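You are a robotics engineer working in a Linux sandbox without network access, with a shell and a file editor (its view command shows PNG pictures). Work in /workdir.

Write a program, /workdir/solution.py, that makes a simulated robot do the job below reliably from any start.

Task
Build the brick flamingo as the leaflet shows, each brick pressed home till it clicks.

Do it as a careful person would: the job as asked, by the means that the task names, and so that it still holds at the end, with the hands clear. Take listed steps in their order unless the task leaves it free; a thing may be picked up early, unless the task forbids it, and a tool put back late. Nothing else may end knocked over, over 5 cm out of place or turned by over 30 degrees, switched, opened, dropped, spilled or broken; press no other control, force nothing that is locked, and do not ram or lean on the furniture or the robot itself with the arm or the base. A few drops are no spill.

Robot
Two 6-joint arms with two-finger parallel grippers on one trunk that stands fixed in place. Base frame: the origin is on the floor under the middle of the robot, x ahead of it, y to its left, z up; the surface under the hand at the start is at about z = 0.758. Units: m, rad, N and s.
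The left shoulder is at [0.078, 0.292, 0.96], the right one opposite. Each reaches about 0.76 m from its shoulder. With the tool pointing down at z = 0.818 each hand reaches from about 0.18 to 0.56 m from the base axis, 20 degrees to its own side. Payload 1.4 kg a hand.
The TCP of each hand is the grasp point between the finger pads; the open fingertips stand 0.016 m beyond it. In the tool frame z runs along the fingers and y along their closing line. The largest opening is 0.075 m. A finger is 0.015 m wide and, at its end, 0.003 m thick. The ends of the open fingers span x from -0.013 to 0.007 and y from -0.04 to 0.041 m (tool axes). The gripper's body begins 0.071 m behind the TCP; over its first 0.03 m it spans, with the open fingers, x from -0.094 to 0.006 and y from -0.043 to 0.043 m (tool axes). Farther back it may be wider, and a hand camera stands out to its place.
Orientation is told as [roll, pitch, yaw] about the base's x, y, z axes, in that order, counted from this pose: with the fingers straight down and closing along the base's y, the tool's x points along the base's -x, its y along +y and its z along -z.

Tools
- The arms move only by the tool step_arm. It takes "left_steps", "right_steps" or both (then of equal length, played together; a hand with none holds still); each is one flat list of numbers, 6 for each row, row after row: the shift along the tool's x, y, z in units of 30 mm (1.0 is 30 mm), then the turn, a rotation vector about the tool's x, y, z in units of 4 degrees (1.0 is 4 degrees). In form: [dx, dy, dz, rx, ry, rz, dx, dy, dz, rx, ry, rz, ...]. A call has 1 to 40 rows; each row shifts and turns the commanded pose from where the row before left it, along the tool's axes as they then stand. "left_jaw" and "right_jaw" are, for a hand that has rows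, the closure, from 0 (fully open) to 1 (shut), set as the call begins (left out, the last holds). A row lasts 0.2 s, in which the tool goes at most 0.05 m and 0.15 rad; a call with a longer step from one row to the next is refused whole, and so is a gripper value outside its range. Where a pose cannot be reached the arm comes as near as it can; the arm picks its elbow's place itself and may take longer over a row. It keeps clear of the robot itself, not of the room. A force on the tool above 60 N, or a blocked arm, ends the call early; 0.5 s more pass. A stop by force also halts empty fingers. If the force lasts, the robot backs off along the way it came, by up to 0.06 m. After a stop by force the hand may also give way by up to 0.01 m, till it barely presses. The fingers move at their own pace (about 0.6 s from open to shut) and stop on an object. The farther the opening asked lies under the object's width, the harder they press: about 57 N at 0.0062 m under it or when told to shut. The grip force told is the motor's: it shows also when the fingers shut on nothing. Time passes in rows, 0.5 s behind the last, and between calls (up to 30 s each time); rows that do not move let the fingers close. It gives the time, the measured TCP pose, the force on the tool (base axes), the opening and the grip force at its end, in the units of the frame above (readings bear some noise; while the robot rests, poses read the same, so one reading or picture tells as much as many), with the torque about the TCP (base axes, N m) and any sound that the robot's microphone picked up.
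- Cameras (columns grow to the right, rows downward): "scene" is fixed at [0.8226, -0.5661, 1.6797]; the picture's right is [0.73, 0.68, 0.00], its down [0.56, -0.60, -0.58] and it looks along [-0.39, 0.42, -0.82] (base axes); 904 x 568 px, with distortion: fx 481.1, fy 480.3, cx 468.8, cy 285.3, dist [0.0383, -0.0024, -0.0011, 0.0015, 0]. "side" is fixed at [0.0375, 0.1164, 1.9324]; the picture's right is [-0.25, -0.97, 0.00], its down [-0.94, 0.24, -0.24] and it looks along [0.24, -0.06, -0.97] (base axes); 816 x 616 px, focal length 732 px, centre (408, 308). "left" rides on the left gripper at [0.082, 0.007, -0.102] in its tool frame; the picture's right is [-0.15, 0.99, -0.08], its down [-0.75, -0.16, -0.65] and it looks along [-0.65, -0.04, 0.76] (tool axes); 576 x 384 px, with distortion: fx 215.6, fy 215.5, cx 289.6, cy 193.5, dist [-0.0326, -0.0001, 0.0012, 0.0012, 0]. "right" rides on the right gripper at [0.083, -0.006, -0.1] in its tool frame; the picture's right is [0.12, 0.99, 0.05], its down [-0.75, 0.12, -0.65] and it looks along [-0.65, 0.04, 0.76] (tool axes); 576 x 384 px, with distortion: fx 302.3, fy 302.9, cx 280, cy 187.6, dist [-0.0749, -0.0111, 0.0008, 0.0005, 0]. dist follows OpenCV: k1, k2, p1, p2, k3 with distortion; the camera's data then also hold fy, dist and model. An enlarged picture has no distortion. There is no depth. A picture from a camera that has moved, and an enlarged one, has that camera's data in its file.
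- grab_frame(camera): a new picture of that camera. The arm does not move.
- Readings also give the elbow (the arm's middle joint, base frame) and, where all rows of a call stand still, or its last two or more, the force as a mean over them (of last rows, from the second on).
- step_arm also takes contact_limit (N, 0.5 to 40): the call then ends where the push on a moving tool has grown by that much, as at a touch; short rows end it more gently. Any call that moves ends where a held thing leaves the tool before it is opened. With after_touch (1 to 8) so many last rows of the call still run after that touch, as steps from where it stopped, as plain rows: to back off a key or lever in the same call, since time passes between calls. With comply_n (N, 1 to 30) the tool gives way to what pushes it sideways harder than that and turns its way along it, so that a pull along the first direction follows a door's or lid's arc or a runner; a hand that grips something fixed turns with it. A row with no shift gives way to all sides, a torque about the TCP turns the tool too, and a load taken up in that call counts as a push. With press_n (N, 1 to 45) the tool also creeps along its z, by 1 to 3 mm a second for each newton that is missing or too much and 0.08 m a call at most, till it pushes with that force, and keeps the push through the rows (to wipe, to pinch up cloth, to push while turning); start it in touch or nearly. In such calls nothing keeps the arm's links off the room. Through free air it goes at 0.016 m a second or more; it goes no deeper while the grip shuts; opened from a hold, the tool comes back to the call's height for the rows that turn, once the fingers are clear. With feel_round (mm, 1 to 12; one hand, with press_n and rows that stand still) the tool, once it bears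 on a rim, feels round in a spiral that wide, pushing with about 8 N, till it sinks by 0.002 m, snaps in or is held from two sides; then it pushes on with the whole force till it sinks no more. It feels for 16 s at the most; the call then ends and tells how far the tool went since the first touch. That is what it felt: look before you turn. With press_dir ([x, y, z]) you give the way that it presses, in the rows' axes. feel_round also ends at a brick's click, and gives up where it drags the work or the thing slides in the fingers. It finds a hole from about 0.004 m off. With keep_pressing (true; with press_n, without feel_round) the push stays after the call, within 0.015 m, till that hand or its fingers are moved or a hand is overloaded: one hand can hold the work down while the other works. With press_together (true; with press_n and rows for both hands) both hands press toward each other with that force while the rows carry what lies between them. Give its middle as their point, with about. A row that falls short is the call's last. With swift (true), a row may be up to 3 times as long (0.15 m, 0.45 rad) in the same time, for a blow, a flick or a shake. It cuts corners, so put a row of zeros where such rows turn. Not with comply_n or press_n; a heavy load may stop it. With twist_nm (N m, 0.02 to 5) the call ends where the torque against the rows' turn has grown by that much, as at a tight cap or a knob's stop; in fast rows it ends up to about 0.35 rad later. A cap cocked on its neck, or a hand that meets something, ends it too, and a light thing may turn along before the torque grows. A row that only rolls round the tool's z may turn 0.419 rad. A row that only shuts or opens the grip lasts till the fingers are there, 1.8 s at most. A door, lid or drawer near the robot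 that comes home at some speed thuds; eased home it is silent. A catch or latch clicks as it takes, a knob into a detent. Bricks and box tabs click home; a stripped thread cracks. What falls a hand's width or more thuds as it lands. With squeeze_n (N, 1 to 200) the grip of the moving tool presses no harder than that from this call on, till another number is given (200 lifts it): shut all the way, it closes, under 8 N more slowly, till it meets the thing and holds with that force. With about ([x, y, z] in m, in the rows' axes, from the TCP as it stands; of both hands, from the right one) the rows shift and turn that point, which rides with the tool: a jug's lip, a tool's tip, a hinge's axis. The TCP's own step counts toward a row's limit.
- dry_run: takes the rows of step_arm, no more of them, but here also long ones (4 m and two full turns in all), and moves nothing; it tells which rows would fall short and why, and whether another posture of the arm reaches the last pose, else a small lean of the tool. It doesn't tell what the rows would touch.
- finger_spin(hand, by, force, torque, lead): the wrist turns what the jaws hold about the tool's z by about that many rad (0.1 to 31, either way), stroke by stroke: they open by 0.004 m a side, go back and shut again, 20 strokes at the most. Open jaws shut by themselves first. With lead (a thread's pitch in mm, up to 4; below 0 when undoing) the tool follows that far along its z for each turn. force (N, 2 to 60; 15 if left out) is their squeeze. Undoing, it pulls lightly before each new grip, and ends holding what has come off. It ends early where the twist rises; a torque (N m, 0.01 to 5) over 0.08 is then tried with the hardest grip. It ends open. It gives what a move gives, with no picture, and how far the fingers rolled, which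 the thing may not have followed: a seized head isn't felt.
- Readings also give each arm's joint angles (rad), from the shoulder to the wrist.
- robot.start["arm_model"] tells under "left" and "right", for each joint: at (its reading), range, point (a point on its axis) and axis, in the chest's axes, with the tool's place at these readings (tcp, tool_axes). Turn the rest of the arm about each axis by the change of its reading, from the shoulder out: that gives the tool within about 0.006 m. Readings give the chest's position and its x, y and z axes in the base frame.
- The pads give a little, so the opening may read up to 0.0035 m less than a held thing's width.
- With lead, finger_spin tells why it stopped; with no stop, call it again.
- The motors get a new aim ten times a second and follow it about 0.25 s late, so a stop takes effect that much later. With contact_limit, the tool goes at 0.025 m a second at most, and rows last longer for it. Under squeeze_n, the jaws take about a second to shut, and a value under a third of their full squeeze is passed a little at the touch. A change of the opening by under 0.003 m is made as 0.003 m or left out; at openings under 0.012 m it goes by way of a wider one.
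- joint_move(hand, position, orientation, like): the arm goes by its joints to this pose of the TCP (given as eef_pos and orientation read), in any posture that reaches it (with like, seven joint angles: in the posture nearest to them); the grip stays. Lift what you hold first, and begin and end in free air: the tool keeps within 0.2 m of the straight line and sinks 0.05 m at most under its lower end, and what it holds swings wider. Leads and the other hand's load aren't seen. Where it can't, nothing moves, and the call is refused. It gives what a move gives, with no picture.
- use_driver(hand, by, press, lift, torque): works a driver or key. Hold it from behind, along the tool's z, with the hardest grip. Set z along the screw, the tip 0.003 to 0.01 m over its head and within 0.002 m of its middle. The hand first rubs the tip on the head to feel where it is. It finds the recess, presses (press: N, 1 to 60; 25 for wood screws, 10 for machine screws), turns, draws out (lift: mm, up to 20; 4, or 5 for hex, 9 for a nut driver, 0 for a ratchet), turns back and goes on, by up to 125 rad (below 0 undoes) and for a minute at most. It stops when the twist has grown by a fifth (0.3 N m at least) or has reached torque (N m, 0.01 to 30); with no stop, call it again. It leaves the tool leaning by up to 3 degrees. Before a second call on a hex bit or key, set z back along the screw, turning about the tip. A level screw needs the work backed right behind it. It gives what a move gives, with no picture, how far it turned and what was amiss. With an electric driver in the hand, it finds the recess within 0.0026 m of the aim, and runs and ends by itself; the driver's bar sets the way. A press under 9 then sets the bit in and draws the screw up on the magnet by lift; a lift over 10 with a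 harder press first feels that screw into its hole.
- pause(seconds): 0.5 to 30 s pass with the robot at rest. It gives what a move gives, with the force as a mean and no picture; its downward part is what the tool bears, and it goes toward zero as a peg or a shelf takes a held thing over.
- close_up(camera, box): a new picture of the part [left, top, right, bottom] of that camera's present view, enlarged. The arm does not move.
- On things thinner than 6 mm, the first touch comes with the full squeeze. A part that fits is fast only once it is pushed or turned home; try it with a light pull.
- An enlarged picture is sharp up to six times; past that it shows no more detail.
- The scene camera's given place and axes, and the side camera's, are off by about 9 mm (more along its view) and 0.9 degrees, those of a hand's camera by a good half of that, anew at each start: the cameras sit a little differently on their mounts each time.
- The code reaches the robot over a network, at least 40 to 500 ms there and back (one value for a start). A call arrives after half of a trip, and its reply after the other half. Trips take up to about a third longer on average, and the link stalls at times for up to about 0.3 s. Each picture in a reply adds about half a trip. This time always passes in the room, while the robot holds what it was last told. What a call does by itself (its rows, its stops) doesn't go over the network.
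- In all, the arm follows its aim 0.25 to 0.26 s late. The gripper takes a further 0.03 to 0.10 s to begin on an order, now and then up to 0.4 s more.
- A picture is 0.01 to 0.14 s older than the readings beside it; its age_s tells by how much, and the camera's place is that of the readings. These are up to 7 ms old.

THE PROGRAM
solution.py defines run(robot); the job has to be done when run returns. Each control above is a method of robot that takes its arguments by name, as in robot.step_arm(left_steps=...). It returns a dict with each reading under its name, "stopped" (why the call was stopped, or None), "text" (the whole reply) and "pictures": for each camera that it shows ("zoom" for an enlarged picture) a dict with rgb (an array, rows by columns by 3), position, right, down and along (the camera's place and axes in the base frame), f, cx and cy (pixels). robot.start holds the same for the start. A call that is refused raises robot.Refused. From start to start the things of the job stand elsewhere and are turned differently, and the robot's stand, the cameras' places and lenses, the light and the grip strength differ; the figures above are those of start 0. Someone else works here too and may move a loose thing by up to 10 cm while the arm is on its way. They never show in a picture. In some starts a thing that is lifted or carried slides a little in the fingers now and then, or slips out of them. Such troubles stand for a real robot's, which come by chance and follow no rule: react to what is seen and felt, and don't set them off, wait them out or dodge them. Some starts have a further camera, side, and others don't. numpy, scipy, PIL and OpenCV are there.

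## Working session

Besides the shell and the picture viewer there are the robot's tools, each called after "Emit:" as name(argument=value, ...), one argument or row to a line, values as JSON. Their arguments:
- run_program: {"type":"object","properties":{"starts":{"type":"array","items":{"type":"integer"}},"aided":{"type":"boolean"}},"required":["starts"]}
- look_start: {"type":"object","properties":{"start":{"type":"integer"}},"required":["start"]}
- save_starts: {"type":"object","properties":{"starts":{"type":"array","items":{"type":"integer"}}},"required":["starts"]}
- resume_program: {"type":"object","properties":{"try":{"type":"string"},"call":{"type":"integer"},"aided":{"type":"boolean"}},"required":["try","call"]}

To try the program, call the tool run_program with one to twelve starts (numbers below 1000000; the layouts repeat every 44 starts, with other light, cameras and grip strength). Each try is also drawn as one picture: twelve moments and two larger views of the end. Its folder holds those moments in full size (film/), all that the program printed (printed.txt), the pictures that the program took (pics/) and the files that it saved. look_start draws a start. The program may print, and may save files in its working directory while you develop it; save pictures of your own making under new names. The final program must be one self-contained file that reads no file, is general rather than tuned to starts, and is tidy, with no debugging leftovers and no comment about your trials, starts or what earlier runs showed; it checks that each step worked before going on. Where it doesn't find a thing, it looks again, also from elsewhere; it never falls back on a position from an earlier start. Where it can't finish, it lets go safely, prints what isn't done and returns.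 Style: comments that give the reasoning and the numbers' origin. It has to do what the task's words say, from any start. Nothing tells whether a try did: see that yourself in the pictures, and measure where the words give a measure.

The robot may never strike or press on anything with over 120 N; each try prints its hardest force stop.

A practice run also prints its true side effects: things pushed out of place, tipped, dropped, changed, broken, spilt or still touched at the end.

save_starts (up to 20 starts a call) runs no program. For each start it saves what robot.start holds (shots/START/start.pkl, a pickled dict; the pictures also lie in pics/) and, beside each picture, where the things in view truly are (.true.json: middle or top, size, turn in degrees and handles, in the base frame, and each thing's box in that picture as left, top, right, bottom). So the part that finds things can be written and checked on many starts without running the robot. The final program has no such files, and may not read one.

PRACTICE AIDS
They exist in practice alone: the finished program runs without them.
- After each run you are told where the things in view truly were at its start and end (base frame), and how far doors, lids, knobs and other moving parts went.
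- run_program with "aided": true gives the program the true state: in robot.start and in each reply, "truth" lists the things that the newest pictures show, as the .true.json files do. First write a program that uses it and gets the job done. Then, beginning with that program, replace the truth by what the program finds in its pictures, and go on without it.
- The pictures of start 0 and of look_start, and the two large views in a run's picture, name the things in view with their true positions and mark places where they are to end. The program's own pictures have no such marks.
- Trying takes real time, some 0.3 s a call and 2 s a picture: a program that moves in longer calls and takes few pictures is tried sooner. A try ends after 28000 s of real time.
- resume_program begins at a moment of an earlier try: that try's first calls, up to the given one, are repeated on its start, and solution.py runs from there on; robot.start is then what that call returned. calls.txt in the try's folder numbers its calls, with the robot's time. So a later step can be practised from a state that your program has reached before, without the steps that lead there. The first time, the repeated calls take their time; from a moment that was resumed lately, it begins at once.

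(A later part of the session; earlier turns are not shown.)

```bash
cd /workdir && cat src/e_arm.py src/f_calib.py src/g_bench.py
```

```text
from d_find import *


# ----------------------------------------------------------------------------
# An arm with its hand camera
# ----------------------------------------------------------------------------

WIDEST = 75 * MM
ROW_UNITS = np.repeat([30 * MM, 4 * DEG], 3)
# Measured on the arm: how far each joint trails its command while it slides
# (rad), and how hard it pushes for a given lead (N m / rad).
FRICTION = np.array([4.3, 14, 9, 6, 7, 8]) * 1e-3
STIFFNESS = np.array([80, 80, 80, 10, 10, 10])
# Drawn in and 0.25 m over the table, the hand is clear of everything on it.
HOME = np.array([0, -0.15, 0.2, -0.2, 0, 0])
# The middle of what the camera sees past the fingers lies this far off the tool's z.
CLEAR_VIEW = 21 * DEG


class Interrupted(Exception):
    """A step did not go as planned; look again and plan anew."""


def zoom_box(data, points, margin):
    """The part of a camera's view that shows these points (in the camera's frame)."""
    size = np.array(np.shape(data["rgb"])[1::-1], float)
    lens = np.array([[data["f"], 0, data["cx"]], [0, data.get("fy", data["f"]), data["cy"]], [0, 0, 1]])
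    ahead = np.c_[np.clip(points[:, :2] / np.maximum(points[:, 2:], 1e-3), -1.4, 1.4), np.ones(len(points))]
    pixels = cv2.projectPoints(ahead, np.zeros(3), np.zeros(3), lens,
                               np.array(data.get("dist", np.zeros(5)), float))[0][:, 0]
    low, high = np.clip(pixels.min(0), 0, size), np.clip(pixels.max(0), 0, size)
    half = size * np.clip(margin * ((high - low) / size).max(), 1 / 6, 1) / 2
    middle = np.clip((low + high) / 2, half, size - half)
    return [float(v) for v in np.r_[middle - half, middle + half]]


def ball(middle, radius):
    return middle + radius * np.vstack([np.eye(3), -np.eye(3)])


class FixedCamera:
    def __init__(self, robot, name):
        self.robot, self.name, self.lens = robot, name, robot.start["pictures"][name]
        self.camera = told_frame(self.lens)

    def look(self, points, margin=1.0):
        box = zoom_box(self.lens, apply(inv(self.camera), points), margin)
        return picture_from(self.robot.close_up(camera=self.name, box=box)["pictures"]["zoom"], self.camera)


class Arm:
    """Poses are true ones: the readings corrected by the joints' zero errors."""

    def __init__(self, robot, hand):
        self.robot, self.hand, self.side = robot, hand, 1 if hand == "left" else -1
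        self.model, self.chest = robot.start["arm_model"][hand], np.array(robot.start["chest position"])
        self.told = self.kin = Kinematics(self.model, self.chest)     # as the robot reckons, and as calibrated
        self.range = self.kin.limits.T + [[0.02], [-0.02]]
        self.range[0, 2] = 9 * DEG - self.kin.fore_angle      # the elbow stays short of straight
        self.offsets, self.clicks = np.zeros(6), 0
        self.note(robot.start)
        self.first = self.sent = self.read     # the joint angles at the start, and the commanded ones
        self.adrift = False                    # whether a stop has moved that command
        self.lens = robot.start["pictures"][hand]
        self.mount = inv(self.pose) @ told_frame(self.lens)
        self.held = None                       # a Brick, with its pose in the tool's frame

    def note(self, reply):
        rotation = Rotation.from_euler("xyz", reply[self.hand + "_orientation"]).as_matrix()
        # The pose is told in finer steps than the joint angles are.
        self.read = self.told.inverse(frame(rotation, reply[self.hand + "_eef_pos"]) @ FINGERS_DOWN)
        self.gap, self.posture = reply[self.hand + "_finger_gap"], list(reply[self.hand + "_joint angles"])
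        self.clicks += "click" in str(reply.get("heard"))
        self.force = np.array(reply.get(self.hand + "_mean force", reply[self.hand + "_wrist_force"]))  # DEV
        self.reply = reply  # DEV

    @property
    def joints(self):
        return self.read + self.offsets

    @property
    def pose(self):
        return self.kin.forward(self.joints)

    @property
    def camera(self):
        return self.pose @ self.mount

    def ease(self, T):
        """How far (rad) the joints stay from their limits, and the elbow from
        straight, at a tool pose or a stack of them; negative out of reach."""
        q = self.kin.inverse(T) - self.offsets
        room = np.minimum(q - self.kin.limits[:, 0], self.kin.limits[:, 1] - q).min(-1)
        # Near a straight elbow or a wrist bent right aside, small steps of the
        # tool need large ones of the joints.
        return np.minimum.reduce([room, (q[..., 2] + self.kin.fore_angle - 10 * DEG) / 2,
                                  65 * DEG - np.abs(q[..., 4])])

    def above(self, T, height):
        """The pose that far over T, or as far as the arm gets."""
        poses = np.array([shift(z=z) @ T for z in np.linspace(height, 0, 12)])
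        return poses[np.minimum(self.ease(poses), 0.01).argmax()]

    def send(self, commands, step, gap=None, **options):
        """Go through these commanded joint angles in rows of about step metres."""
        path = [self.sent]
        for command in np.clip(commands, *self.range):
            probes = self.kin.forward(np.linspace(path[-1], command, 7))
            pace = max(max(norm(v[:3]) / step, norm(v[3:]) / min(4 * step, 0.13))
                       for v in map(to_twist, inv(probes[:-1]) @ probes[1:]))
            path.extend(np.linspace(path[-1], command, int(6 * pace) + 2)[1:])
        aims = self.told.forward(np.array(path))
        rows = np.array([to_twist(T) / ROW_UNITS for T in inv(aims[:-1]) @ aims[1:]])
        if gap is not None:
            options[self.hand + "_jaw"] = float(np.clip(1 - gap / WIDEST, 0, 1))
        for first in range(0, len(rows), 40):
            options[self.hand + "_steps"] = rows[first:first + 40].ravel().tolist()
            reply = self.robot.step_arm(**options)
            self.note(reply)
            trouble = reply["stopped"] or [key for key in reply if "out of reach" in key]
            if trouble:
                self.sent, self.adrift = self.read, True
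                raise Interrupted(f"the {self.hand} arm stopped: {trouble}")
        self.sent = path[-1]

    def leading(self, path):
        """Commands for a path of true joint angles: each joint leads by its friction."""
        commands, before, lead = [], self.joints, np.zeros(6)
        for q in path:
            moves = np.abs(q - before) > 0.2 * FRICTION
            lead, before = np.where(moves, np.sign(q - before) * FRICTION, lead), np.where(moves, q, before)
            commands.append(q - self.offsets + lead)
        return commands

    def follow(self, path, step=35 * MM, **options):
        self.send(self.leading(path), step, **options)

    def glide(self, *poses, step=12 * MM, **options):
        """Take the tool along straight lines through these poses."""
        self.follow(self.kin.inverse(straight_way(self.pose, *poses)), step, **options)

    def bearing(self, T, point):
        """The extra lead of the joints for each newton of pushing down at a
        point. Shared out like this, it neither tilts nor shifts the soft hand."""
        return self.kin.torques(self.kin.inverse(T), point, -EZ) / STIFFNESS

    def grip(self, gap):
        self.send([self.sent] * 2, 10 * MM, gap)

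    def settle(self, T, tolerance):
        """Nudge the joints that friction left short till the tool is at T."""
        for _ in range(4):
            if norm((self.pose - T)[:3, 3]) < tolerance:
                break
            miss, lead = self.kin.inverse(T) - self.joints, self.sent - self.read
            push = np.sign(miss) * np.maximum(np.sign(miss) * lead, 0.6 * FRICTION) + miss
            self.send([self.read + np.where(np.abs(miss) > 0.12 * FRICTION, push, lead)], 10 * MM)

    def anchor(self):
        """Rows count from the commanded pose, which is unknown after a stop;
        a joint move to where the hand is sets it anew."""
        aim = self.told.forward(self.read)
        angles = Rotation.from_matrix((aim @ FINGERS_DOWN)[:3, :3]).as_euler("xyz")
        try:
            reply = self.robot.joint_move(hand=self.hand, position=aim[:3, 3].tolist(),
                                          orientation=angles.tolist(), like=self.posture)
        except self.robot.Refused as why:
            trace("anchor refused", why)  # DEV
            return
        self.sent, self.adrift = self.read, False
        self.note(reply)

    def look(self, points, margin=1.1):
        """A hand-camera picture, enlarged round these points of the room."""
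        box = zoom_box(self.lens, apply(inv(self.camera), points), margin)
        data = self.robot.close_up(camera=self.hand, box=box)["pictures"]["zoom"]
        return picture_from(data, self.camera, [(Jaws(self.gap), inv(self.mount))])

    def find_fingers(self):
        """Measure how the camera sits on the hand from the open fingers' outline."""
        parts = [(Jaws(self.gap), np.eye(4))]
        picture = self.look(apply(self.pose, parts[0][0].edges(None)[0]), 1.25)
        picture.screens = []
        told = inv(self.mount)
        guesses = [Outline(picture, parts, shift(z=depth) @ told).slide(shift(z=depth) @ told, 12 * MM, 3)
                   for depth in np.arange(-15, 16, 3) * MM]
        fit = Fit(picture, parts, max(guesses, key=lambda guess: guess[0])[1],
                  prior=(told, belief(5 * MM, 0.5 * DEG)))
        trace(self.hand, "fingers", fit.score, to_twist(told @ inv(fit.pose)) / np.repeat([MM, DEG], 3))  # DEV
        if fit.score > 0.6:
            self.mount = inv(fit.pose)
        return fit.score > 0.6
from e_arm import *


def calibrate(views):
    """Find the arms' errors from views of the base plate, which lies level and
    still: (arm, joint readings, plate in the camera frame) each. Sets them in
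    the arms and gives the plate's frame."""
    arms = list(dict.fromkeys(arm for arm, _, _ in views))
    arm, read, seen = views[-1]
    first = upright(arm.told.forward(read) @ arm.mount @ seen)
    # Unknowns in units of their usual size. Of the joints' zeros the wrist's are off
    # the most; the fingers' outline has left little doubt about the camera's mount;
    # and in the starting posture the tool's place, unlike its turn, is read well.
    usual = np.r_[np.array([0.5, 0.5, 0.5, 2.5, 2.5, 2.5]) * DEG, [0.5 * MM] * 3, [0.4 * DEG] * 3, [1.5 * MM] * 3]

    def unpack(x):
        errors = {}
        for arm, error in zip(arms, x[4:].reshape(len(arms), -1) * usual):
            stand = (arm.told.forward(arm.first) - arm.told.forward(arm.first + error[:6]))[:3, 3] + error[12:]
            errors[arm] = stand, error[:6], from_twist(error[6:12]) @ arm.mount
        return shift(*x[:3] * MM) @ first @ spin(EZ, x[3] * DEG), errors

    def misfit(x, weights):
        (plate, errors), rows = unpack(x), []
        for (arm, read, seen), weight in zip(views, weights):
            stand, offsets, mount = errors[arm]
            off = inv(plate) @ shift(*stand) @ arm.told.forward(read + offsets) @ mount @ seen
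            rows.append(weight * to_twist(nearest_turn(BASE, off, np.eye(4))) / np.repeat([1.5 * MM, 0.3 * DEG], 3))
        return np.concatenate(rows + [x[4:]])

    x, weights = np.zeros(4 + len(arms) * len(usual)), np.ones(len(views))
    for _ in range(3):                  # views that disagree with the rest lose weight
        x = optimize.least_squares(misfit, x, args=[weights], max_nfev=4, x_scale=30).x
        worst = np.abs(misfit(x, np.ones(len(views)))[:6 * len(views)]).reshape(-1, 6).max(1)
        weights = 1 / np.hypot(1, worst / 2)
    plate, errors = unpack(x)
    for arm, (stand, offsets, mount) in errors.items():
        arm.kin, arm.offsets, arm.mount = Kinematics(arm.model, arm.chest + stand), offsets, mount
    trace("calibrated", worst, plate[:3, 3] / MM, yaw_of(plate) / DEG, [arm.offsets / DEG for arm in arms])  # DEV
    return plate
from f_calib import *


# ----------------------------------------------------------------------------
# What stands on the table, and the room that a hand needs
# ----------------------------------------------------------------------------

CELL = 1.25 * MM                # of the maps of the work area
MAP_SIZE = np.round((WORK_AREA[1] - WORK_AREA[0]) / CELL).astype(int)
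CLUTTER_HEIGHT = 15 * MM        # tray rims, pencils and the like
# Room taken by the gripper's rack and motor (tool axes), from its data sheet and pictures.
GRIPPER_BODY = Convex(lattice([-0.11, 0.014], [-0.075, 0.075], [-0.3, -0.04]))
# The top of the beam that carries both arms; it juts out over the table's edge.
BEAM = lattice([0, 0.168], [-0.385, 0.385], [0.862])


def cells_of(points):
    return np.rint((points[..., :2] - WORK_AREA[0]) / CELL).astype(np.int32)


def read_map(chart, points):
    cells = np.clip(cells_of(points), 0, MAP_SIZE - 1)
    return chart[cells[..., 1], cells[..., 0]]


def blank_map(value=0, kind=np.uint8):
    return np.full(MAP_SIZE[::-1], value, kind)


def paint(chart, corners, value, margin=0.0):
    hull = cv2.convexHull(cells_of(corners))
    cv2.fillConvexPoly(chart, hull, value)
    if margin:
        cv2.polylines(chart, [hull], True, value, int(2 * margin / CELL))
    return chart


def tidied(mask, cracks, specks):
    """The mask without the cracks, and then the specks, under so many cells wide."""
    closed = cv2.morphologyEx(mask, cv2.MORPH_CLOSE, np.ones((cracks, cracks)))
    return cv2.morphologyEx(closed, cv2.MORPH_OPEN, np.ones((specks, specks)))


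def distance_map(taken):
    return cv2.distanceTransform(np.uint8(taken == 0), cv2.DIST_L2, 5) * CELL


def hand_points(arm, inner, outer):
    """Points on the underside of a hand whose opening goes from inner to outer."""
    z, far, thick = np.array(Finger.SECTIONS[::-1]).T * MM
    points = []
    for level in np.array([16, 9, 1, -9, -22, -40]) * MM:
        back, out = np.interp(level, z, far), outer / 2 + np.interp(level, z, thick)
        points.append(lattice(np.linspace(back, 7 * MM, int(-back / (15 * MM)) + 2),
                              [-out, -inner / 2, inner / 2, out], [level]))
    wide = max(50 * MM, outer / 2 + 30 * MM)
    points.append(lattice([-0.085], [-wide, -inner / 2, inner / 2, wide], [-0.046]))          # finger carriers
    points.append(lattice(np.linspace(-0.1, 0.012, 5), np.linspace(-wide, wide, 5), [-0.06]))  # rack
    points.append(lattice([-0.1, 0.012], [-0.05, 0, 0.05], [-0.09]))
    points.append(lattice([-0.13, 0.0], [-0.04, 0.04], [-0.14, -0.21]))                       # wrist motors
    eye = arm.mount[:3, 3]
    points.append(eye - np.outer([0.03, 0.055], EX))                                          # camera stalk
    points.append(apply(arm.mount, lattice([-0.016, 0.016], [-0.016, 0.016], [-0.028, 0.003])))
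    return np.vstack(points)


def clearance(relief, poses, points):
    """For each pose, how high the lowest of the points stays over what lies under it."""
    placed = apply(poses, points)
    return (placed[..., 2] - read_map(relief, placed)).min(-1)


def hidden(relief, eyes, target):
    """For each eye, whether something higher than a brick stands between it and the target."""
    sight = np.linspace(target + 30 * MM * EZ, eyes, 30)
    return (sight[..., 2] < read_map(relief, sight)).any(0)


def clear_part(arm, picture):
    """A mask of the pixels at which a hand's camera sees past the hand."""
    pixels = lattice(*[np.arange(2, n, 4) for n in picture.size[::-1]])[:, ::-1]
    ahead = apply(arm.mount, picture.rays(pixels))
    clear = picture.inside(pixels, 4)
    for solid in (Jaws(arm.gap), GRIPPER_BODY):
        clear &= ~solid.hides(ahead, arm.mount[:3, 3])
    return cv2.resize(cv2.erode(np.uint8(clear).reshape(len(range(2, picture.size[1], 4)), -1), np.ones((5, 5))),
                      tuple(picture.size))


def find_leaflet(views, table):
    """The leaflet as a staircase of boxes. It is an A3 sheet that leans back on
    a stand, and it is where the pictures are paler inside such a rim than outside."""
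    half, height, slope = 0.21, 0.297, 65 * DEG

    def rim(inset):
        points = np.vstack([lattice([inset, height - inset], np.linspace(-0.18, 0.18, 8), [0]),
                            lattice(np.linspace(0.03, 0.26, 6), [inset - half, half - inset], [0])])
        return np.float32(apply(spin(EY, -slope), points))

    def contrast(stands):
        total = 0
        for picture, clear in views:
            pale = np.log(10 + cv2.morphologyEx(picture.smooth(0.8).min(2), cv2.MORPH_CLOSE, np.ones((5, 5))))
            inner, outer = (picture.project(apply(np.float32(inv(picture.camera) @ stands), rim(inset)))
                            for inset in (12 * MM, -12 * MM))
            total += (np.clip(sample(pale, inner) - sample(pale, outer), -0.25, 0.25)
                      * sample(clear, inner) * sample(clear, outer)).sum(1)
        return total

    stands = np.array([shift(*place) for place in lattice(np.arange(0.44, 0.8, 0.01), np.arange(-0.3, 0.3, 0.012), [table])])
    rows = [stands @ spin(EZ, yaw * DEG) for yaw in range(-30, 31, 3)]
    scores = np.array([contrast(row) for row in rows])
    stand = np.vstack(rows)[scores.argmax()]
    trace("leaflet", stand[:2, 3] / MM, yaw_of(stand) / DEG, scores.max(), scores[:, np.linalg.norm(stands[:, :3, 3] - stand[:3, 3], axis=1) > 0.05].max())  # DEV
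    return [apply(stand, lattice([(top - 0.02) / np.tan(slope), 0.25], [-half - 0.01, half + 0.01], [top]))
            for top in np.arange(0.02, 0.29, 0.02)]


class Brick:
    def __init__(self, shape, pose):
        self.shape, self.pose = shape, pose


class Bench:
    """What is known about the table."""

    def __init__(self):
        self.table = 0.758                     # the robot's data give it to a centimetre
        self.plate = None
        self.built = FLAMINGO[:1]
        self.loose = []
        self.failed = []                       # tool poses at which no brick could be taken
        self.clutter = blank_map()
        self.eyes, self.seen_from = [], blank_map()     # the camera place behind each mapped cell
        self.top = blank_map(1)                # where there surely is table underneath
        # Till the table is surveyed, the hands stay high and near the robot.
        self.fixed = [BEAM, lattice([0, 1], [-1, 1], [self.table + 0.09]),
                      lattice([0.58, 1], [-1, 1], [self.table + 0.35])]

    def relief(self, without=(), margin=0.0, parts=None, plate=None):
        """A map of the heights of everything known."""
        plate = self.plate if plate is None else plate
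        things = [(brick.shape, brick.pose) for brick in self.loose if brick not in without]
        if plate is not None:
            things += [(shape, plate @ slot) for shape, slot in (self.built if parts is None else parts)]
        solids = self.fixed + [solid for shape, T in things for solid in shape.solids(T)]
        chart = blank_map(self.table, np.float32)
        for corners in sorted(solids, key=lambda corners: corners[:, 2].max()):
            paint(chart, corners, float(corners[:, 2].max()), margin)
        return chart

    def chart(self, views):
        """Map the leaflet and the low clutter from wide pictures, each with its clear part."""
        places = lattice(*[np.arange(n) for n in MAP_SIZE[::-1]])[:, ::-1] * CELL + WORK_AREA[0]
        places = np.float32(np.c_[places, np.full(len(places), self.table + 6 * MM)]).reshape(*MAP_SIZE[::-1], 3)
        nearest = blank_map(9, np.float32)
        colours = np.zeros(places.shape, np.float32)  # DEV
        for picture, clear in views:
            ahead = apply(np.float32(inv(picture.camera)), places)
            pixels, distance = picture.project(ahead), np.linalg.norm(ahead, axis=2)
            better = (distance < nearest) & (sample(clear, pixels) > 0)
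            rgb = sample(picture.smooth(0.8), pixels) + 10
            # Wood grain and shadows change the brightness; things change the hue, too.
            tint = np.log(rgb / rgb.mean(2, keepdims=True)) + 0.15 * np.log(rgb)
            edges = cv2.morphologyEx(tint, cv2.MORPH_GRADIENT, np.ones((5, 5))).max(2) > 0.085
            nearest[better], self.clutter[better], self.seen_from[better] = distance[better], edges[better], len(self.eyes)
            colours[better] = rgb[better]  # DEV
            self.eyes.append(picture.camera[:3, 3])
        self.fixed = [BEAM] + find_leaflet(views, self.table)
        keep("chart", colours=np.uint8(np.clip(colours - 10, 0, 255)))  # DEV

    def take_stock(self):
        """Bricks and plate will move, so they come off the clutter map. The
        table is convex, so it lies under everything between them."""
        things = [(brick.shape, brick.pose) for brick in self.loose] + [(BASE, self.plate)]
        for shape, T in things:
            eye, corners = self.eyes[read_map(self.seen_from, T[:3, 3])], np.vstack(shape.solids(T))
            shadow = eye + (corners - eye) * (self.table + 6 * MM - eye[2]) / (corners[:, 2:] - eye[2])
            paint(self.clutter, shadow, 0, 9 * MM)
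        self.clutter = tidied(self.clutter, 5, 7)
        self.top = paint(blank_map(), np.vstack([apply(T, shape.sole) for shape, T in things]), 1)

    def free_room(self, relief):
        """A map of the distance to the nearest thing or the table's known end."""
        return distance_map((relief > self.table + MM) | (self.clutter > 0)
                            | (distance_map(self.top) > 10 * MM))
```

```bash
cd /workdir && cat src/h_plan.py src/i_look.py
```

```text
from g_bench import *


# ----------------------------------------------------------------------------
# Choosing grips, places to put a brick down, paths and viewpoints
# ----------------------------------------------------------------------------

PAD = np.array([-2, 0, 8]) * MM       # middle of the part of a pad that lies on a brick
FINGER_ROOM = 7 * MM                  # the open fingers stand this far off a brick's sides
LIFT = 32 * MM                        # clears a neighbouring brick and its studs
# Choices are weighed in one measure, in which an extra putting down and picking up costs:
REGRIP = 2.5


class Grips:
    """Ways to hold one kind of brick, as tool frames in the brick's frame."""

    def __init__(self, shape, frames):
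        self.shape, self.frames = shape, np.asarray(frames)
        across = np.abs(self.frames[:, :2, 1])
        self.twist = np.arcsin(across.min(1)) * (shape.form != "round")
        # A pad is about 30 mm long at a brick's top.
        self.width = (2 * shape.half[across.argmax(1)] + 30 * MM * np.tan(self.twist)).round(3)
        self.lean = np.arccos(np.clip(-self.frames[:, 2, 2], -1, 1))
        self.pad = apply(self.frames, [PAD])[:, 0]


def leaning_hand(lean, tip):
    """The tool leaning toward its camera, with its pads over the origin and
    the lowest corner of its fingers at the height tip."""
    T = spin(EY, -lean) @ FINGERS_DOWN @ shift(*-PAD)
    return shift(z=tip - apply(T, np.array(Finger.OUTLINE[2:5]) * MM)[:, 2].min()) @ T


def all_grips(shape):
    """The hand leans to reach far out or high up, or to keep clear of something."""
    headings = {"round": range(0, 360, 15), "slope": (0, 180), "box": (0, 90, 180, 270)}[shape.form]
    tips = (1.5,) if shape.height < BRICK_HEIGHT else (5, 8.5, 12)
    hands = [leaning_hand(lean * DEG, tip * MM) for lean in (-38, -30, -20, -10, 0, 10, 20, 30, 38, 45, 51)
             for tip in tips]
    middle = shift(x=-3 * MM * (shape.form == "slope"))
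    frames = []
    for heading in headings:
        length, width = shape.half[::-1] if heading % 180 else shape.half
        if 2 * width < WIDEST - 8 * MM:
            frames += [middle @ spin(EZ, heading * DEG) @ shift(x=along * MM) @ hand for hand in hands
                       for along in (-32, -16, -8, 0, 8, 16, 32) if not along or abs(along * MM) < length - 14 * MM]
    return Grips(shape, frames)


GRIPS = {shape: all_grips(shape) for shape in SHAPES[1:]}


def strain(arm, poses, least):
    """A cost that grows toward the end of the arm's reach, for working at these
    poses and lifting off them."""
    ease = np.minimum(arm.ease(poses), arm.ease(shift(z=LIFT) @ poses) + least / 2)
    return np.where(ease > least, 0.03 / np.maximum(ease, least), np.inf)


def crowding(arm, grips, poses, cost, relief, bench=None):
    """The cost, raised steeply where the hand comes near something; with a bench,
    also where it comes down on clutter, whose height is only a guess."""
    # Beside a thin plate the fingertips have to go down between the studs.
    margin = 4.5 * MM if grips.shape.height == BRICK_HEIGHT else -2.5 * MM
    for width in np.unique(grips.width):
        chosen = np.isfinite(cost) & (grips.width == width)
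        points = hand_points(arm, width - 2 * MM, width + 2 * FINGER_ROOM + 3 * MM)
        placed = apply(poses[chosen], points)
        room = (placed[..., 2] - read_map(relief, placed)).min(-1)
        cost[chosen] += np.where(room > margin - 8 * MM, (np.maximum(margin - room, 0) / (1.7 * MM)) ** 2, np.inf)
        if bench:
            depth = (bench.table + CLUTTER_HEIGHT - placed[..., 2]) * read_map(bench.clutter, placed)
            cost[chosen] += np.clip(depth.max(-1) / (3 * MM), 0, 3)
    return cost


def taking_cost(arm, grips, T, relief, bench):
    """For each grip, the cost of picking a brick up at T, or of putting it down there."""
    poses = shift(z=max(bench.table - T[2, 3], 0)) @ T @ grips.frames
    cost = strain(arm, poses, 0.02) + (grips.lean / (35 * DEG)) ** 2
    cost += np.linalg.norm(grips.pad[:, :2], axis=1) / (60 * MM) + grips.pad[:, 2] / (25 * MM)
    return crowding(arm, grips, poses, cost, relief, bench)


def seat_of(step):
    """The middle of the studs that carry this step's brick, on the plate."""
    shape, slot = FLAMINGO[step]
    studs = np.vstack([apply(T, np.insert(part.studs.centres, 2, part.height, 1)) for part, T in FLAMINGO[:step]])
    return studs[(np.abs(apply(inv(slot), studs)) < np.r_[shape.half, MM]).all(1)].mean(0)


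def fitting_cost(arm, grips, step, plate, relief=None):
    """For each of the brick's like turns and each grip, the cost of pressing it
    on: best with an upright hand right over the studs."""
    shape, slot = FLAMINGO[step]
    slots = slot @ shape.turns
    poses = (plate @ slots)[:, None] @ grips.frames
    off = np.linalg.norm((apply(slots, grips.pad) - seat_of(step))[..., :2], axis=-1)
    cost = 4 * strain(arm, poses, 0.08) + (grips.lean / (16 * DEG)) ** 2 + (off / (8 * MM)) ** 2
    cost[:, (grips.lean > 35 * DEG) | (grips.twist > 5 * DEG)] = np.inf
    return cost if relief is None else crowding(arm, grips, poses, cost, relief)


def free_spots(bench, shape, room, most=28):
    """Frames at which a brick could be put down, spread over the table, and a
    cost for each that grows as things stand nearer."""
    places = lattice(np.arange(0.15, 0.62, 0.012), np.arange(-0.6, 0.6, 0.012), [bench.table])
    # Near the middle both arms reach, so those places come first.
    worth = np.minimum(read_map(room, places), shape.reach + 30 * MM) - 0.06 * np.abs(places[:, 1])
    worth -= 0.03 * places[:, 0]
    chosen = []
    for place in places[np.argsort(-worth)]:
        if len(chosen) < most and read_map(room, place) > shape.half.min() + 10 * MM \
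                and all(norm(place - other) > 0.035 + 0.15 * abs(place[1]) for other in chosen):
            chosen.append(place)
    yaws = [0] if shape.form == "round" else np.arange(0, 360 / shape.symmetry, 30) * DEG
    spots = np.array([shift(*place) @ spin(EZ, yaw) for place in chosen for yaw in yaws]).reshape(-1, 4, 4)
    gap = read_map(room, apply(spots, shape.sole)).min(-1)
    return spots[gap > 10 * MM], 15 * MM / gap[gap > 10 * MM]


class Route:
    """The cheapest ways to get a brick onto the model. Where no single grip of
    one arm suits both ends, the brick is put down and taken anew on the way."""

    def __init__(self, bench, arms, brick):
        self.bench, self.arms, self.shape = bench, arms, brick.shape
        self.step, self.relief = len(bench.built), bench.relief(without=[brick])
        self.spots = self.onward = None

    def plan_stops(self):
        """For each free spot, the cost of going on from there with one or two grips."""
        bench, grips = self.bench, GRIPS[self.shape]
        self.spots, tight = free_spots(bench, self.shape, bench.free_room(self.relief))
        handling = np.hstack([self.handling(arm, grips) for arm in self.arms])
        finish = np.hstack([self.fitting(arm, grips).min(0) for arm in self.arms])
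        for _ in range(2):
            self.onward = REGRIP + tight + (handling + finish).min(1)
            finish = np.minimum(finish, (handling + self.onward[:, None]).min(0, initial=np.inf))

    def handling(self, arm, grips):
        costs = [taking_cost(arm, grips, spot, self.relief, self.bench) for spot in self.spots]
        return np.reshape(costs, (-1, len(grips.frames)))

    def fitting(self, arm, grips):
        return fitting_cost(arm, grips, self.step, self.bench.plate, self.relief)

    def stopping(self, arm, grips):
        """For each spot and grip, the cost of putting the brick down there and going on."""
        if self.spots is None:
            self.plan_stops()
        return self.handling(arm, grips) + self.onward[:, None]

    def first_grip(self, brick):
        """The best (cost, arm, grip, twist) for a brick on the table. Where the hand
        can't get square to the brick, it comes twisted and turns it as it shuts."""
        grips = GRIPS[self.shape]
        twists = np.array([0] if self.shape.form == "round" else [0, -14, 14, -28, 28]) * DEG
        taking = np.array([[picking_cost(arm, brick, twist, self.relief, self.bench) for arm in self.arms]
                           for twist in twists])
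        finish = np.array([self.fitting(arm, grips).min(0) for arm in self.arms])
        if (taking + finish).min() > taking.min() + finish.min() + REGRIP + 1.5:
            finish = np.minimum(finish, [self.stopping(arm, grips).min(0, initial=np.inf) for arm in self.arms])
        twist, which, index = np.unravel_index((taking + finish).argmin(), taking.shape)
        return (taking + finish).min(), self.arms[which], grips.frames[index], twists[twist]


def approach_height(T):
    """A hand that leans toward its camera has to be higher for that to look down on the brick."""
    return 50 * MM + 60 * MM * np.maximum(-T[..., 2, 0], 0)


def picking_cost(arm, brick, twist, relief, bench):
    """As taking_cost, and dearer where the camera can't see the brick or a like grip has failed."""
    grips = Grips(brick.shape, spin(EZ, twist) @ GRIPS[brick.shape].frames)
    poses = brick.pose @ grips.frames
    eyes = (poses @ arm.mount)[:, :3, 3] + np.outer(approach_height(poses), EZ)
    cost = taking_cost(arm, grips, brick.pose, relief, bench) + 5 * hidden(relief, eyes, brick.pose[:3, 3])
    for tried in bench.failed:
        cost += 3 * bell((poses - tried)[:, :3, 0], 0.4) * bell((poses - tried)[:, :3, 3], 30 * MM)
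    return cost + 5.5 * np.sqrt(abs(twist) / (14 * DEG))


def best_path(bench, arm, goal, gap):
    """Joint angles to go through for the tool to get to goal. Paths stay low
    and over the table, so that a brick that slips out neither tumbles nor is lost."""
    points = hand_points(arm, min(gap, arm.gap), max(gap, arm.gap))
    if arm.held:
        points = np.vstack([points, apply(arm.held.pose, arm.held.shape.sole)])
    tight, wide = bench.relief(), bench.relief(margin=18 * MM)
    ends, limits = (arm.pose, goal), arm.kin.limits.T + arm.offsets + [[0.04], [-0.04]]
    limits[0, 2] = 20 * DEG - arm.kin.fore_angle

    def bypass(T, height, inward):
        move = -inward * unit((T[:3, 3] - arm.kin.base) * [1, 1, 0]) + max(height - T[2, 3], 0) * EZ
        q = arm.kin.inverse(shift(*move) @ T)
        return np.clip(q, *limits) if move.any() else q

    best = np.inf, None
    for detour in sorted(lattice([0, 0.03, 0.07, 0.12, 0.17, 0.22], *[[0, 0.06, 0.14]] * 2), key=sum):
        if 6 * detour.sum() > best[0]:
            break
        height = min(T[2, 3] for T in ends) + detour[0]
        path = [arm.joints, *(bypass(T, height, inward) for T, inward in zip(ends, detour[1:])), arm.kin.inverse(goal)]
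        poses = arm.kin.forward(np.vstack([np.linspace(a, b, int(np.abs(b - a) @ [20, 20, 20, 10, 10, 5]) + 2)[1:]
                                           for a, b in zip(path, path[1:])]))
        cost = 6 * detour.sum() + 30 * np.sum(clearance(tight, poses, points) < 3 * MM)
        cost += np.sum(np.clip(1 - clearance(wide, poses, points) / (18 * MM), 0, 1))
        if arm.held:
            cost += 0.1 * np.sum(read_map(bench.top, poses[:, :3, 3]) == 0)
        best = min(best, (cost, path), key=lambda option: option[0])
    if best[0] > 20: trace("   tight path", best[0])  # DEV
    return [b for a, b in zip(best[1], best[1][1:]) if np.abs(b - a).max() > 1e-6]


# Camera frames (in the tool's axes) round a target: bearing, elevation, distance, twist.
VIEW_PLAN = lattice(np.arange(-60, 61, 30) * DEG, np.array([38, 50, 62, 75]) * DEG,
                    [0.21, 0.27, 0.34, 0.42, 0.5, 0.6], np.array([-60, 0, 60]) * DEG)
VIEWS = np.array([spin(EZ, bearing) @ spin(EY, elevation - np.pi / 2) @ shift(z=distance) @ spin(EZ, twist)
                  @ spin(EY, CLEAR_VIEW) @ FINGERS_DOWN for bearing, elevation, distance, twist in VIEW_PLAN])


def viewpoints(bench, arm, target, distance):
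    """Tool poses from which the hand's camera sees the target, best first: from
    about that distance, steeply, and without a long way to go."""
    outward = target - arm.kin.base
    poses = shift(*target) @ spin(EZ, np.arctan2(outward[1], outward[0])) @ VIEWS @ shift(*-arm.mount[:3, 3])
    _, elevation, far, twist = VIEW_PLAN.T
    cost = (np.log(far / distance) / 0.35) ** 2 + ((elevation - 70 * DEG) / (22 * DEG)) ** 2 + np.abs(twist) / 2
    cost += np.abs(arm.kin.inverse(poses) - arm.joints).sum(1) / 4
    points = hand_points(arm, arm.gap, arm.gap)
    if arm.held:
        points = np.vstack([points, apply(arm.held.pose, arm.held.shape.sole)])
    usable = (arm.ease(poses) > 0.06) & (clearance(bench.relief(margin=20 * MM), poses, points) > 25 * MM)
    cost += 3 * hidden(bench.relief(), (poses @ arm.mount)[:, :3, 3], target)
    return poses[usable][np.argsort(cost[usable])]


def unlike(arm, poses, count):
    """The first of the poses, and then those whose postures differ the most."""
    postures, chosen = arm.kin.inverse(poses), [0]
    while len(chosen) < min(count, len(poses)):
        chosen.append(np.linalg.norm(postures[:, None] - postures[chosen], axis=2).min(1).argmax())
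    return poses[chosen[:len(poses)]]
from h_plan import *


# ----------------------------------------------------------------------------
# Moving about and looking for things
# ----------------------------------------------------------------------------

class GiveUp(Exception):
    """The job cannot be finished."""


def overlap(shape, T, other, U):
    """Whether two bricks would stand in each other."""
    return any((np.abs(apply(inv(A) @ B, 0.6 * b.sole + b.middle) - a.middle) < np.r_[a.half, 14 * MM]).all(1).any()
               for a, A, b, B in ((shape, T, other, U), (other, U, shape, T)))


def resting(T):
    """A tilt under a few degrees is the picture's error rather than the brick's."""
    return upright(T) if tilt_of(T) < 5 * DEG else T


class Lookout:
    def __init__(self, robot):
        self.arms = [Arm(robot, hand) for hand in ("left", "right")]
        self.cameras = [FixedCamera(robot, name) for name in ("scene", "side") if name in robot.start["pictures"]]
        self.bench = Bench()
        self.active = None                   # one arm works while the other stands aside
        self.last_seen = None                # where the next brick went missing

    def park(self, arm):
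        posture = HOME + [0.7 * arm.side, 0, 0, 0, 0, 0] + arm.offsets
        arm.follow(best_path(self.bench, arm, arm.kin.forward(posture), arm.gap))
        arm.anchor()
        self.active = None

    def travel(self, arm, goal, gap=None):
        if self.active not in (None, arm):
            self.park(self.active)
        self.active = arm
        arm.follow(best_path(self.bench, arm, goal, gap or arm.gap), gap=gap)

    def nearer_arm(self, place):
        return min(self.arms, key=lambda arm: norm(place - arm.kin.base) - 0.05 * (arm is self.active))

    def survey(self):
        """Calibrate the arms, and find the plate, the bricks and what is in the way."""
        bench = self.bench
        for arm in self.arms:
            self.park(arm)
            for swing in (0.3, 0, 0.7):
                if arm.find_fingers():
                    break
                arm.follow([HOME + [swing * arm.side, 0, 0, 0, 0, 0]], gap=WIDEST)    # another background
        self.find_build()
        bench.table = bench.plate[2, 3]
        self.calibrate_arms()
        views = []
        for arm in self.arms[::-1]:
            for swing, pitch in ((-0.8, 0), (-0.8, 0.45), (0, 0.45), (0, 0), (0.8, 0), (0.8, 0.45)):
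                self.travel(arm, arm.kin.forward(np.array([swing * arm.side, 0, 0.1, -0.15 - pitch, 0, 0]) + arm.offsets))
                picture = arm.look(ball(arm.pose[:3, 3], 1))
                views.append((picture, clear_part(arm, picture)))
        bench.chart(views)
        self.search([shape for shape, _ in FLAMINGO[1:]])
        bench.take_stock()

    def calibrate_arms(self):
        bench, views = self.bench, []
        for arm in self.arms:
            poses = viewpoints(bench, arm, bench.plate[:3, 3], 0.36)
            for batch in np.array_split(unlike(arm, poses[:60], 12), 2):
                if sum(view[0] is arm for view in views) < 5:
                    for pose in sorted(batch, key=lambda pose: arm.kin.inverse(pose)[5]):
                        self.travel(arm, pose)
                        fit = self.sight_build(arm, 1.5)
                        if fit:
                            views.append((arm, arm.read, fit.pose))
        if any(sum(view[0] is arm for view in views) < 3 for arm in self.arms):
            raise GiveUp("the base plate could not be seen well enough to calibrate the arms")
        bench.plate = calibrate(views)
        bench.table = bench.plate[2, 3]

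    def sight_build(self, arm, margin):
        """The fit of the model in a picture from where the hand is, or None.
        Only a plate that is seen whole is sure not to be off by a stud."""
        bench, guess = self.bench, self.bench.plate
        screens = [(arm.held.shape, inv(arm.mount) @ arm.held.pose)] if arm.held else []
        for _ in range(2):
            picture = arm.look(apply(guess, BASE.corners), margin)
            fit = recognise_build(picture, bench.table, bench.built, bench.plate, screens)
            if fit and picture.inside(picture.project(apply(fit.pose, BASE.corners)), -5).all():
                return fit
            guess, margin = (picture.camera @ fit.pose, 1.5) if fit else (guess, 2.3)
        return None

    def check_build(self, arm, tries=3):
        """Look where the model stands now; tells whether it was seen."""
        bench = self.bench
        for pose in unlike(arm, viewpoints(bench, arm, bench.plate[:3, 3], 0.3)[:25], tries):
            self.travel(arm, pose)
            fit = self.sight_build(arm, 1.25)
            if fit:
                bench.plate = upright(arm.camera @ fit.pose)
                return True
        return False

    def find_build(self):
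        """Look for the plate all over the middle of the table."""
        bench = self.bench
        last = shift(0.46, 0, bench.table) if bench.plate is None else bench.plate
        for step in sorted(lattice([-0.12, 0, 0.12], [-0.36, -0.18, 0, 0.18, 0.36], [0]), key=norm):
            bench.plate = shift(*step) @ last
            holder = [arm for arm in self.arms if arm.held]
            if self.check_build(holder[0] if holder else self.nearer_arm(bench.plate[:3, 3]), 1):
                return
        raise GiveUp("the base plate was not found")

    def take_in(self, picture, place, radius, expected=None, level=None):
        """Note the bricks that a hand's picture shows round a place. An expected
        brick that isn't there is forgotten."""
        bench = self.bench
        area, furniture = place[:2] + [[-radius], [radius]], bench.relief(without=bench.loose, parts=[])
        # At the picture's border, the end of a long brick would pass for a short one.
        seen = [(s.evidence, Brick(s.shape, resting(s.pose))) for s in recognise(picture, level or bench.table, area)
                if picture.inside(picture.project(apply(s.fit.pose, ball(s.shape.middle, s.shape.reach + 6 * MM)))).all()
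                and np.abs(s.pose[:2, 3] - place[:2]).max() < radius - s.shape.reach - 5 * MM
                and s.pose[2, 3] > read_map(furniture, s.pose[:3, 3]) - 15 * MM]     # not one of the leaflet's drawings
        if expected:
            bench.loose.remove(expected)
            alike = [brick.pose for _, brick in seen if brick.shape is expected.shape
                     and norm((brick.pose - expected.pose)[:3, 3]) < 25 * MM]
            guess = alike[0] if alike else picture.camera @ locate(
                picture, [(expected.shape, np.eye(4))], expected.pose, 7 * MM).pose
            again = Sighting(picture, expected.shape, nearest_turn(expected.shape, guess, expected.pose))
            trace("   again", expected.shape.name, again.score, again.good, (again.pose - expected.pose)[:3, 3] / MM, tilt_of(again.pose) / DEG, [(b.shape.name, e) for e, b in seen], again.evidence)  # DEV
            if again.good and again.shape is expected.shape:
                # From behind, a slope looks like a narrow brick; a tie goes to the earlier view.
                expected.pose = resting(again.pose)
                seen.append((1.3 * again.evidence, expected))
        for _, brick in sorted(seen, key=lambda option: -option[0]):
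            known = [(other.shape, other.pose) for other in bench.loose]
            known += [(shape, bench.plate @ slot) for shape, slot in bench.built[1:]]
            if not any(overlap(brick.shape, brick.pose, *other) for other in known):
                bench.loose.append(brick)
                if brick is not expected: trace("   new", brick.shape.name, brick.pose[:3, 3] / MM, yaw_of(brick.pose) / DEG, tilt_of(brick.pose) / DEG)  # DEV

    def inspect(self, place, expected=None, choice=0):
        """Take a close look at a place on the table; another choice gives another viewpoint."""
        arm = self.nearer_arm(place)
        poses = unlike(arm, viewpoints(self.bench, arm, place, 0.3)[:20], choice + 1)
        if len(poses):
            self.travel(arm, poses[-1], WIDEST)
            self.take_in(arm.look(ball(place, 0.085), 1.0), place, 0.13, expected)

    def glimpses(self):
        """(shape, place) of what the fixed cameras show, roughly."""
        if self.active:
            self.park(self.active)
        for camera in self.cameras:
            found = []
            for middle in lattice([0.3, 0.5, 0.7], np.linspace(-0.57, 0.57, 5), [self.bench.table]):
                corners = middle + lattice([-0.125, 0.125], [-0.17, 0.17], [0.01])
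                found += [(s.shape, s.pose[:3, 3])
                          for s in recognise(camera.look(corners), self.bench.table, corners[[0, -1], :2])]
            yield from sorted(found, key=lambda glimpse: glimpse[1][1])

    def search(self, shapes, near=None):
        """Look till these bricks are known: first where one was last, then where
        the fixed cameras show some, then all over the table."""
        bench = self.bench

        def missing():
            known = [brick.shape for brick in bench.loose]
            return {shape for shape in shapes if known.count(shape) < shapes.count(shape)}

        def places():
            if near is not None:
                for step in sorted(lattice(*[[-0.09, 0, 0.09]] * 2, [0]), key=norm):
                    yield np.r_[near[:2], bench.table] + step, None, 0
            for choice in (0, 1):
                for shape, place in self.glimpses():
                    if shape.colour in {shape.colour for shape in missing()} and not any(
                            brick.shape is shape and norm(brick.pose[:3, 3] - place) < 0.04 for brick in bench.loose):
                        yield place, None, choice
                for brick in list(bench.loose):          # one may have been taken for another
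                    if brick in bench.loose and brick.shape.colour in {shape.colour for shape in missing()}:
                        yield brick.pose[:3, 3], brick, 1 + choice
                for y in np.arange(-0.7, 0.71, 0.14) + 0.07 * choice:
                    for x in np.arange(0.22, 0.8, 0.11) + 0.05 * choice:
                        yield np.array([x, y, bench.table]), None, 0

        where = places()
        while missing():
            look = next(where, None)
            if look is None:
                break
            self.inspect(*look)
        trace("search done, missing", [shape.name for shape in missing()])  # DEV
```

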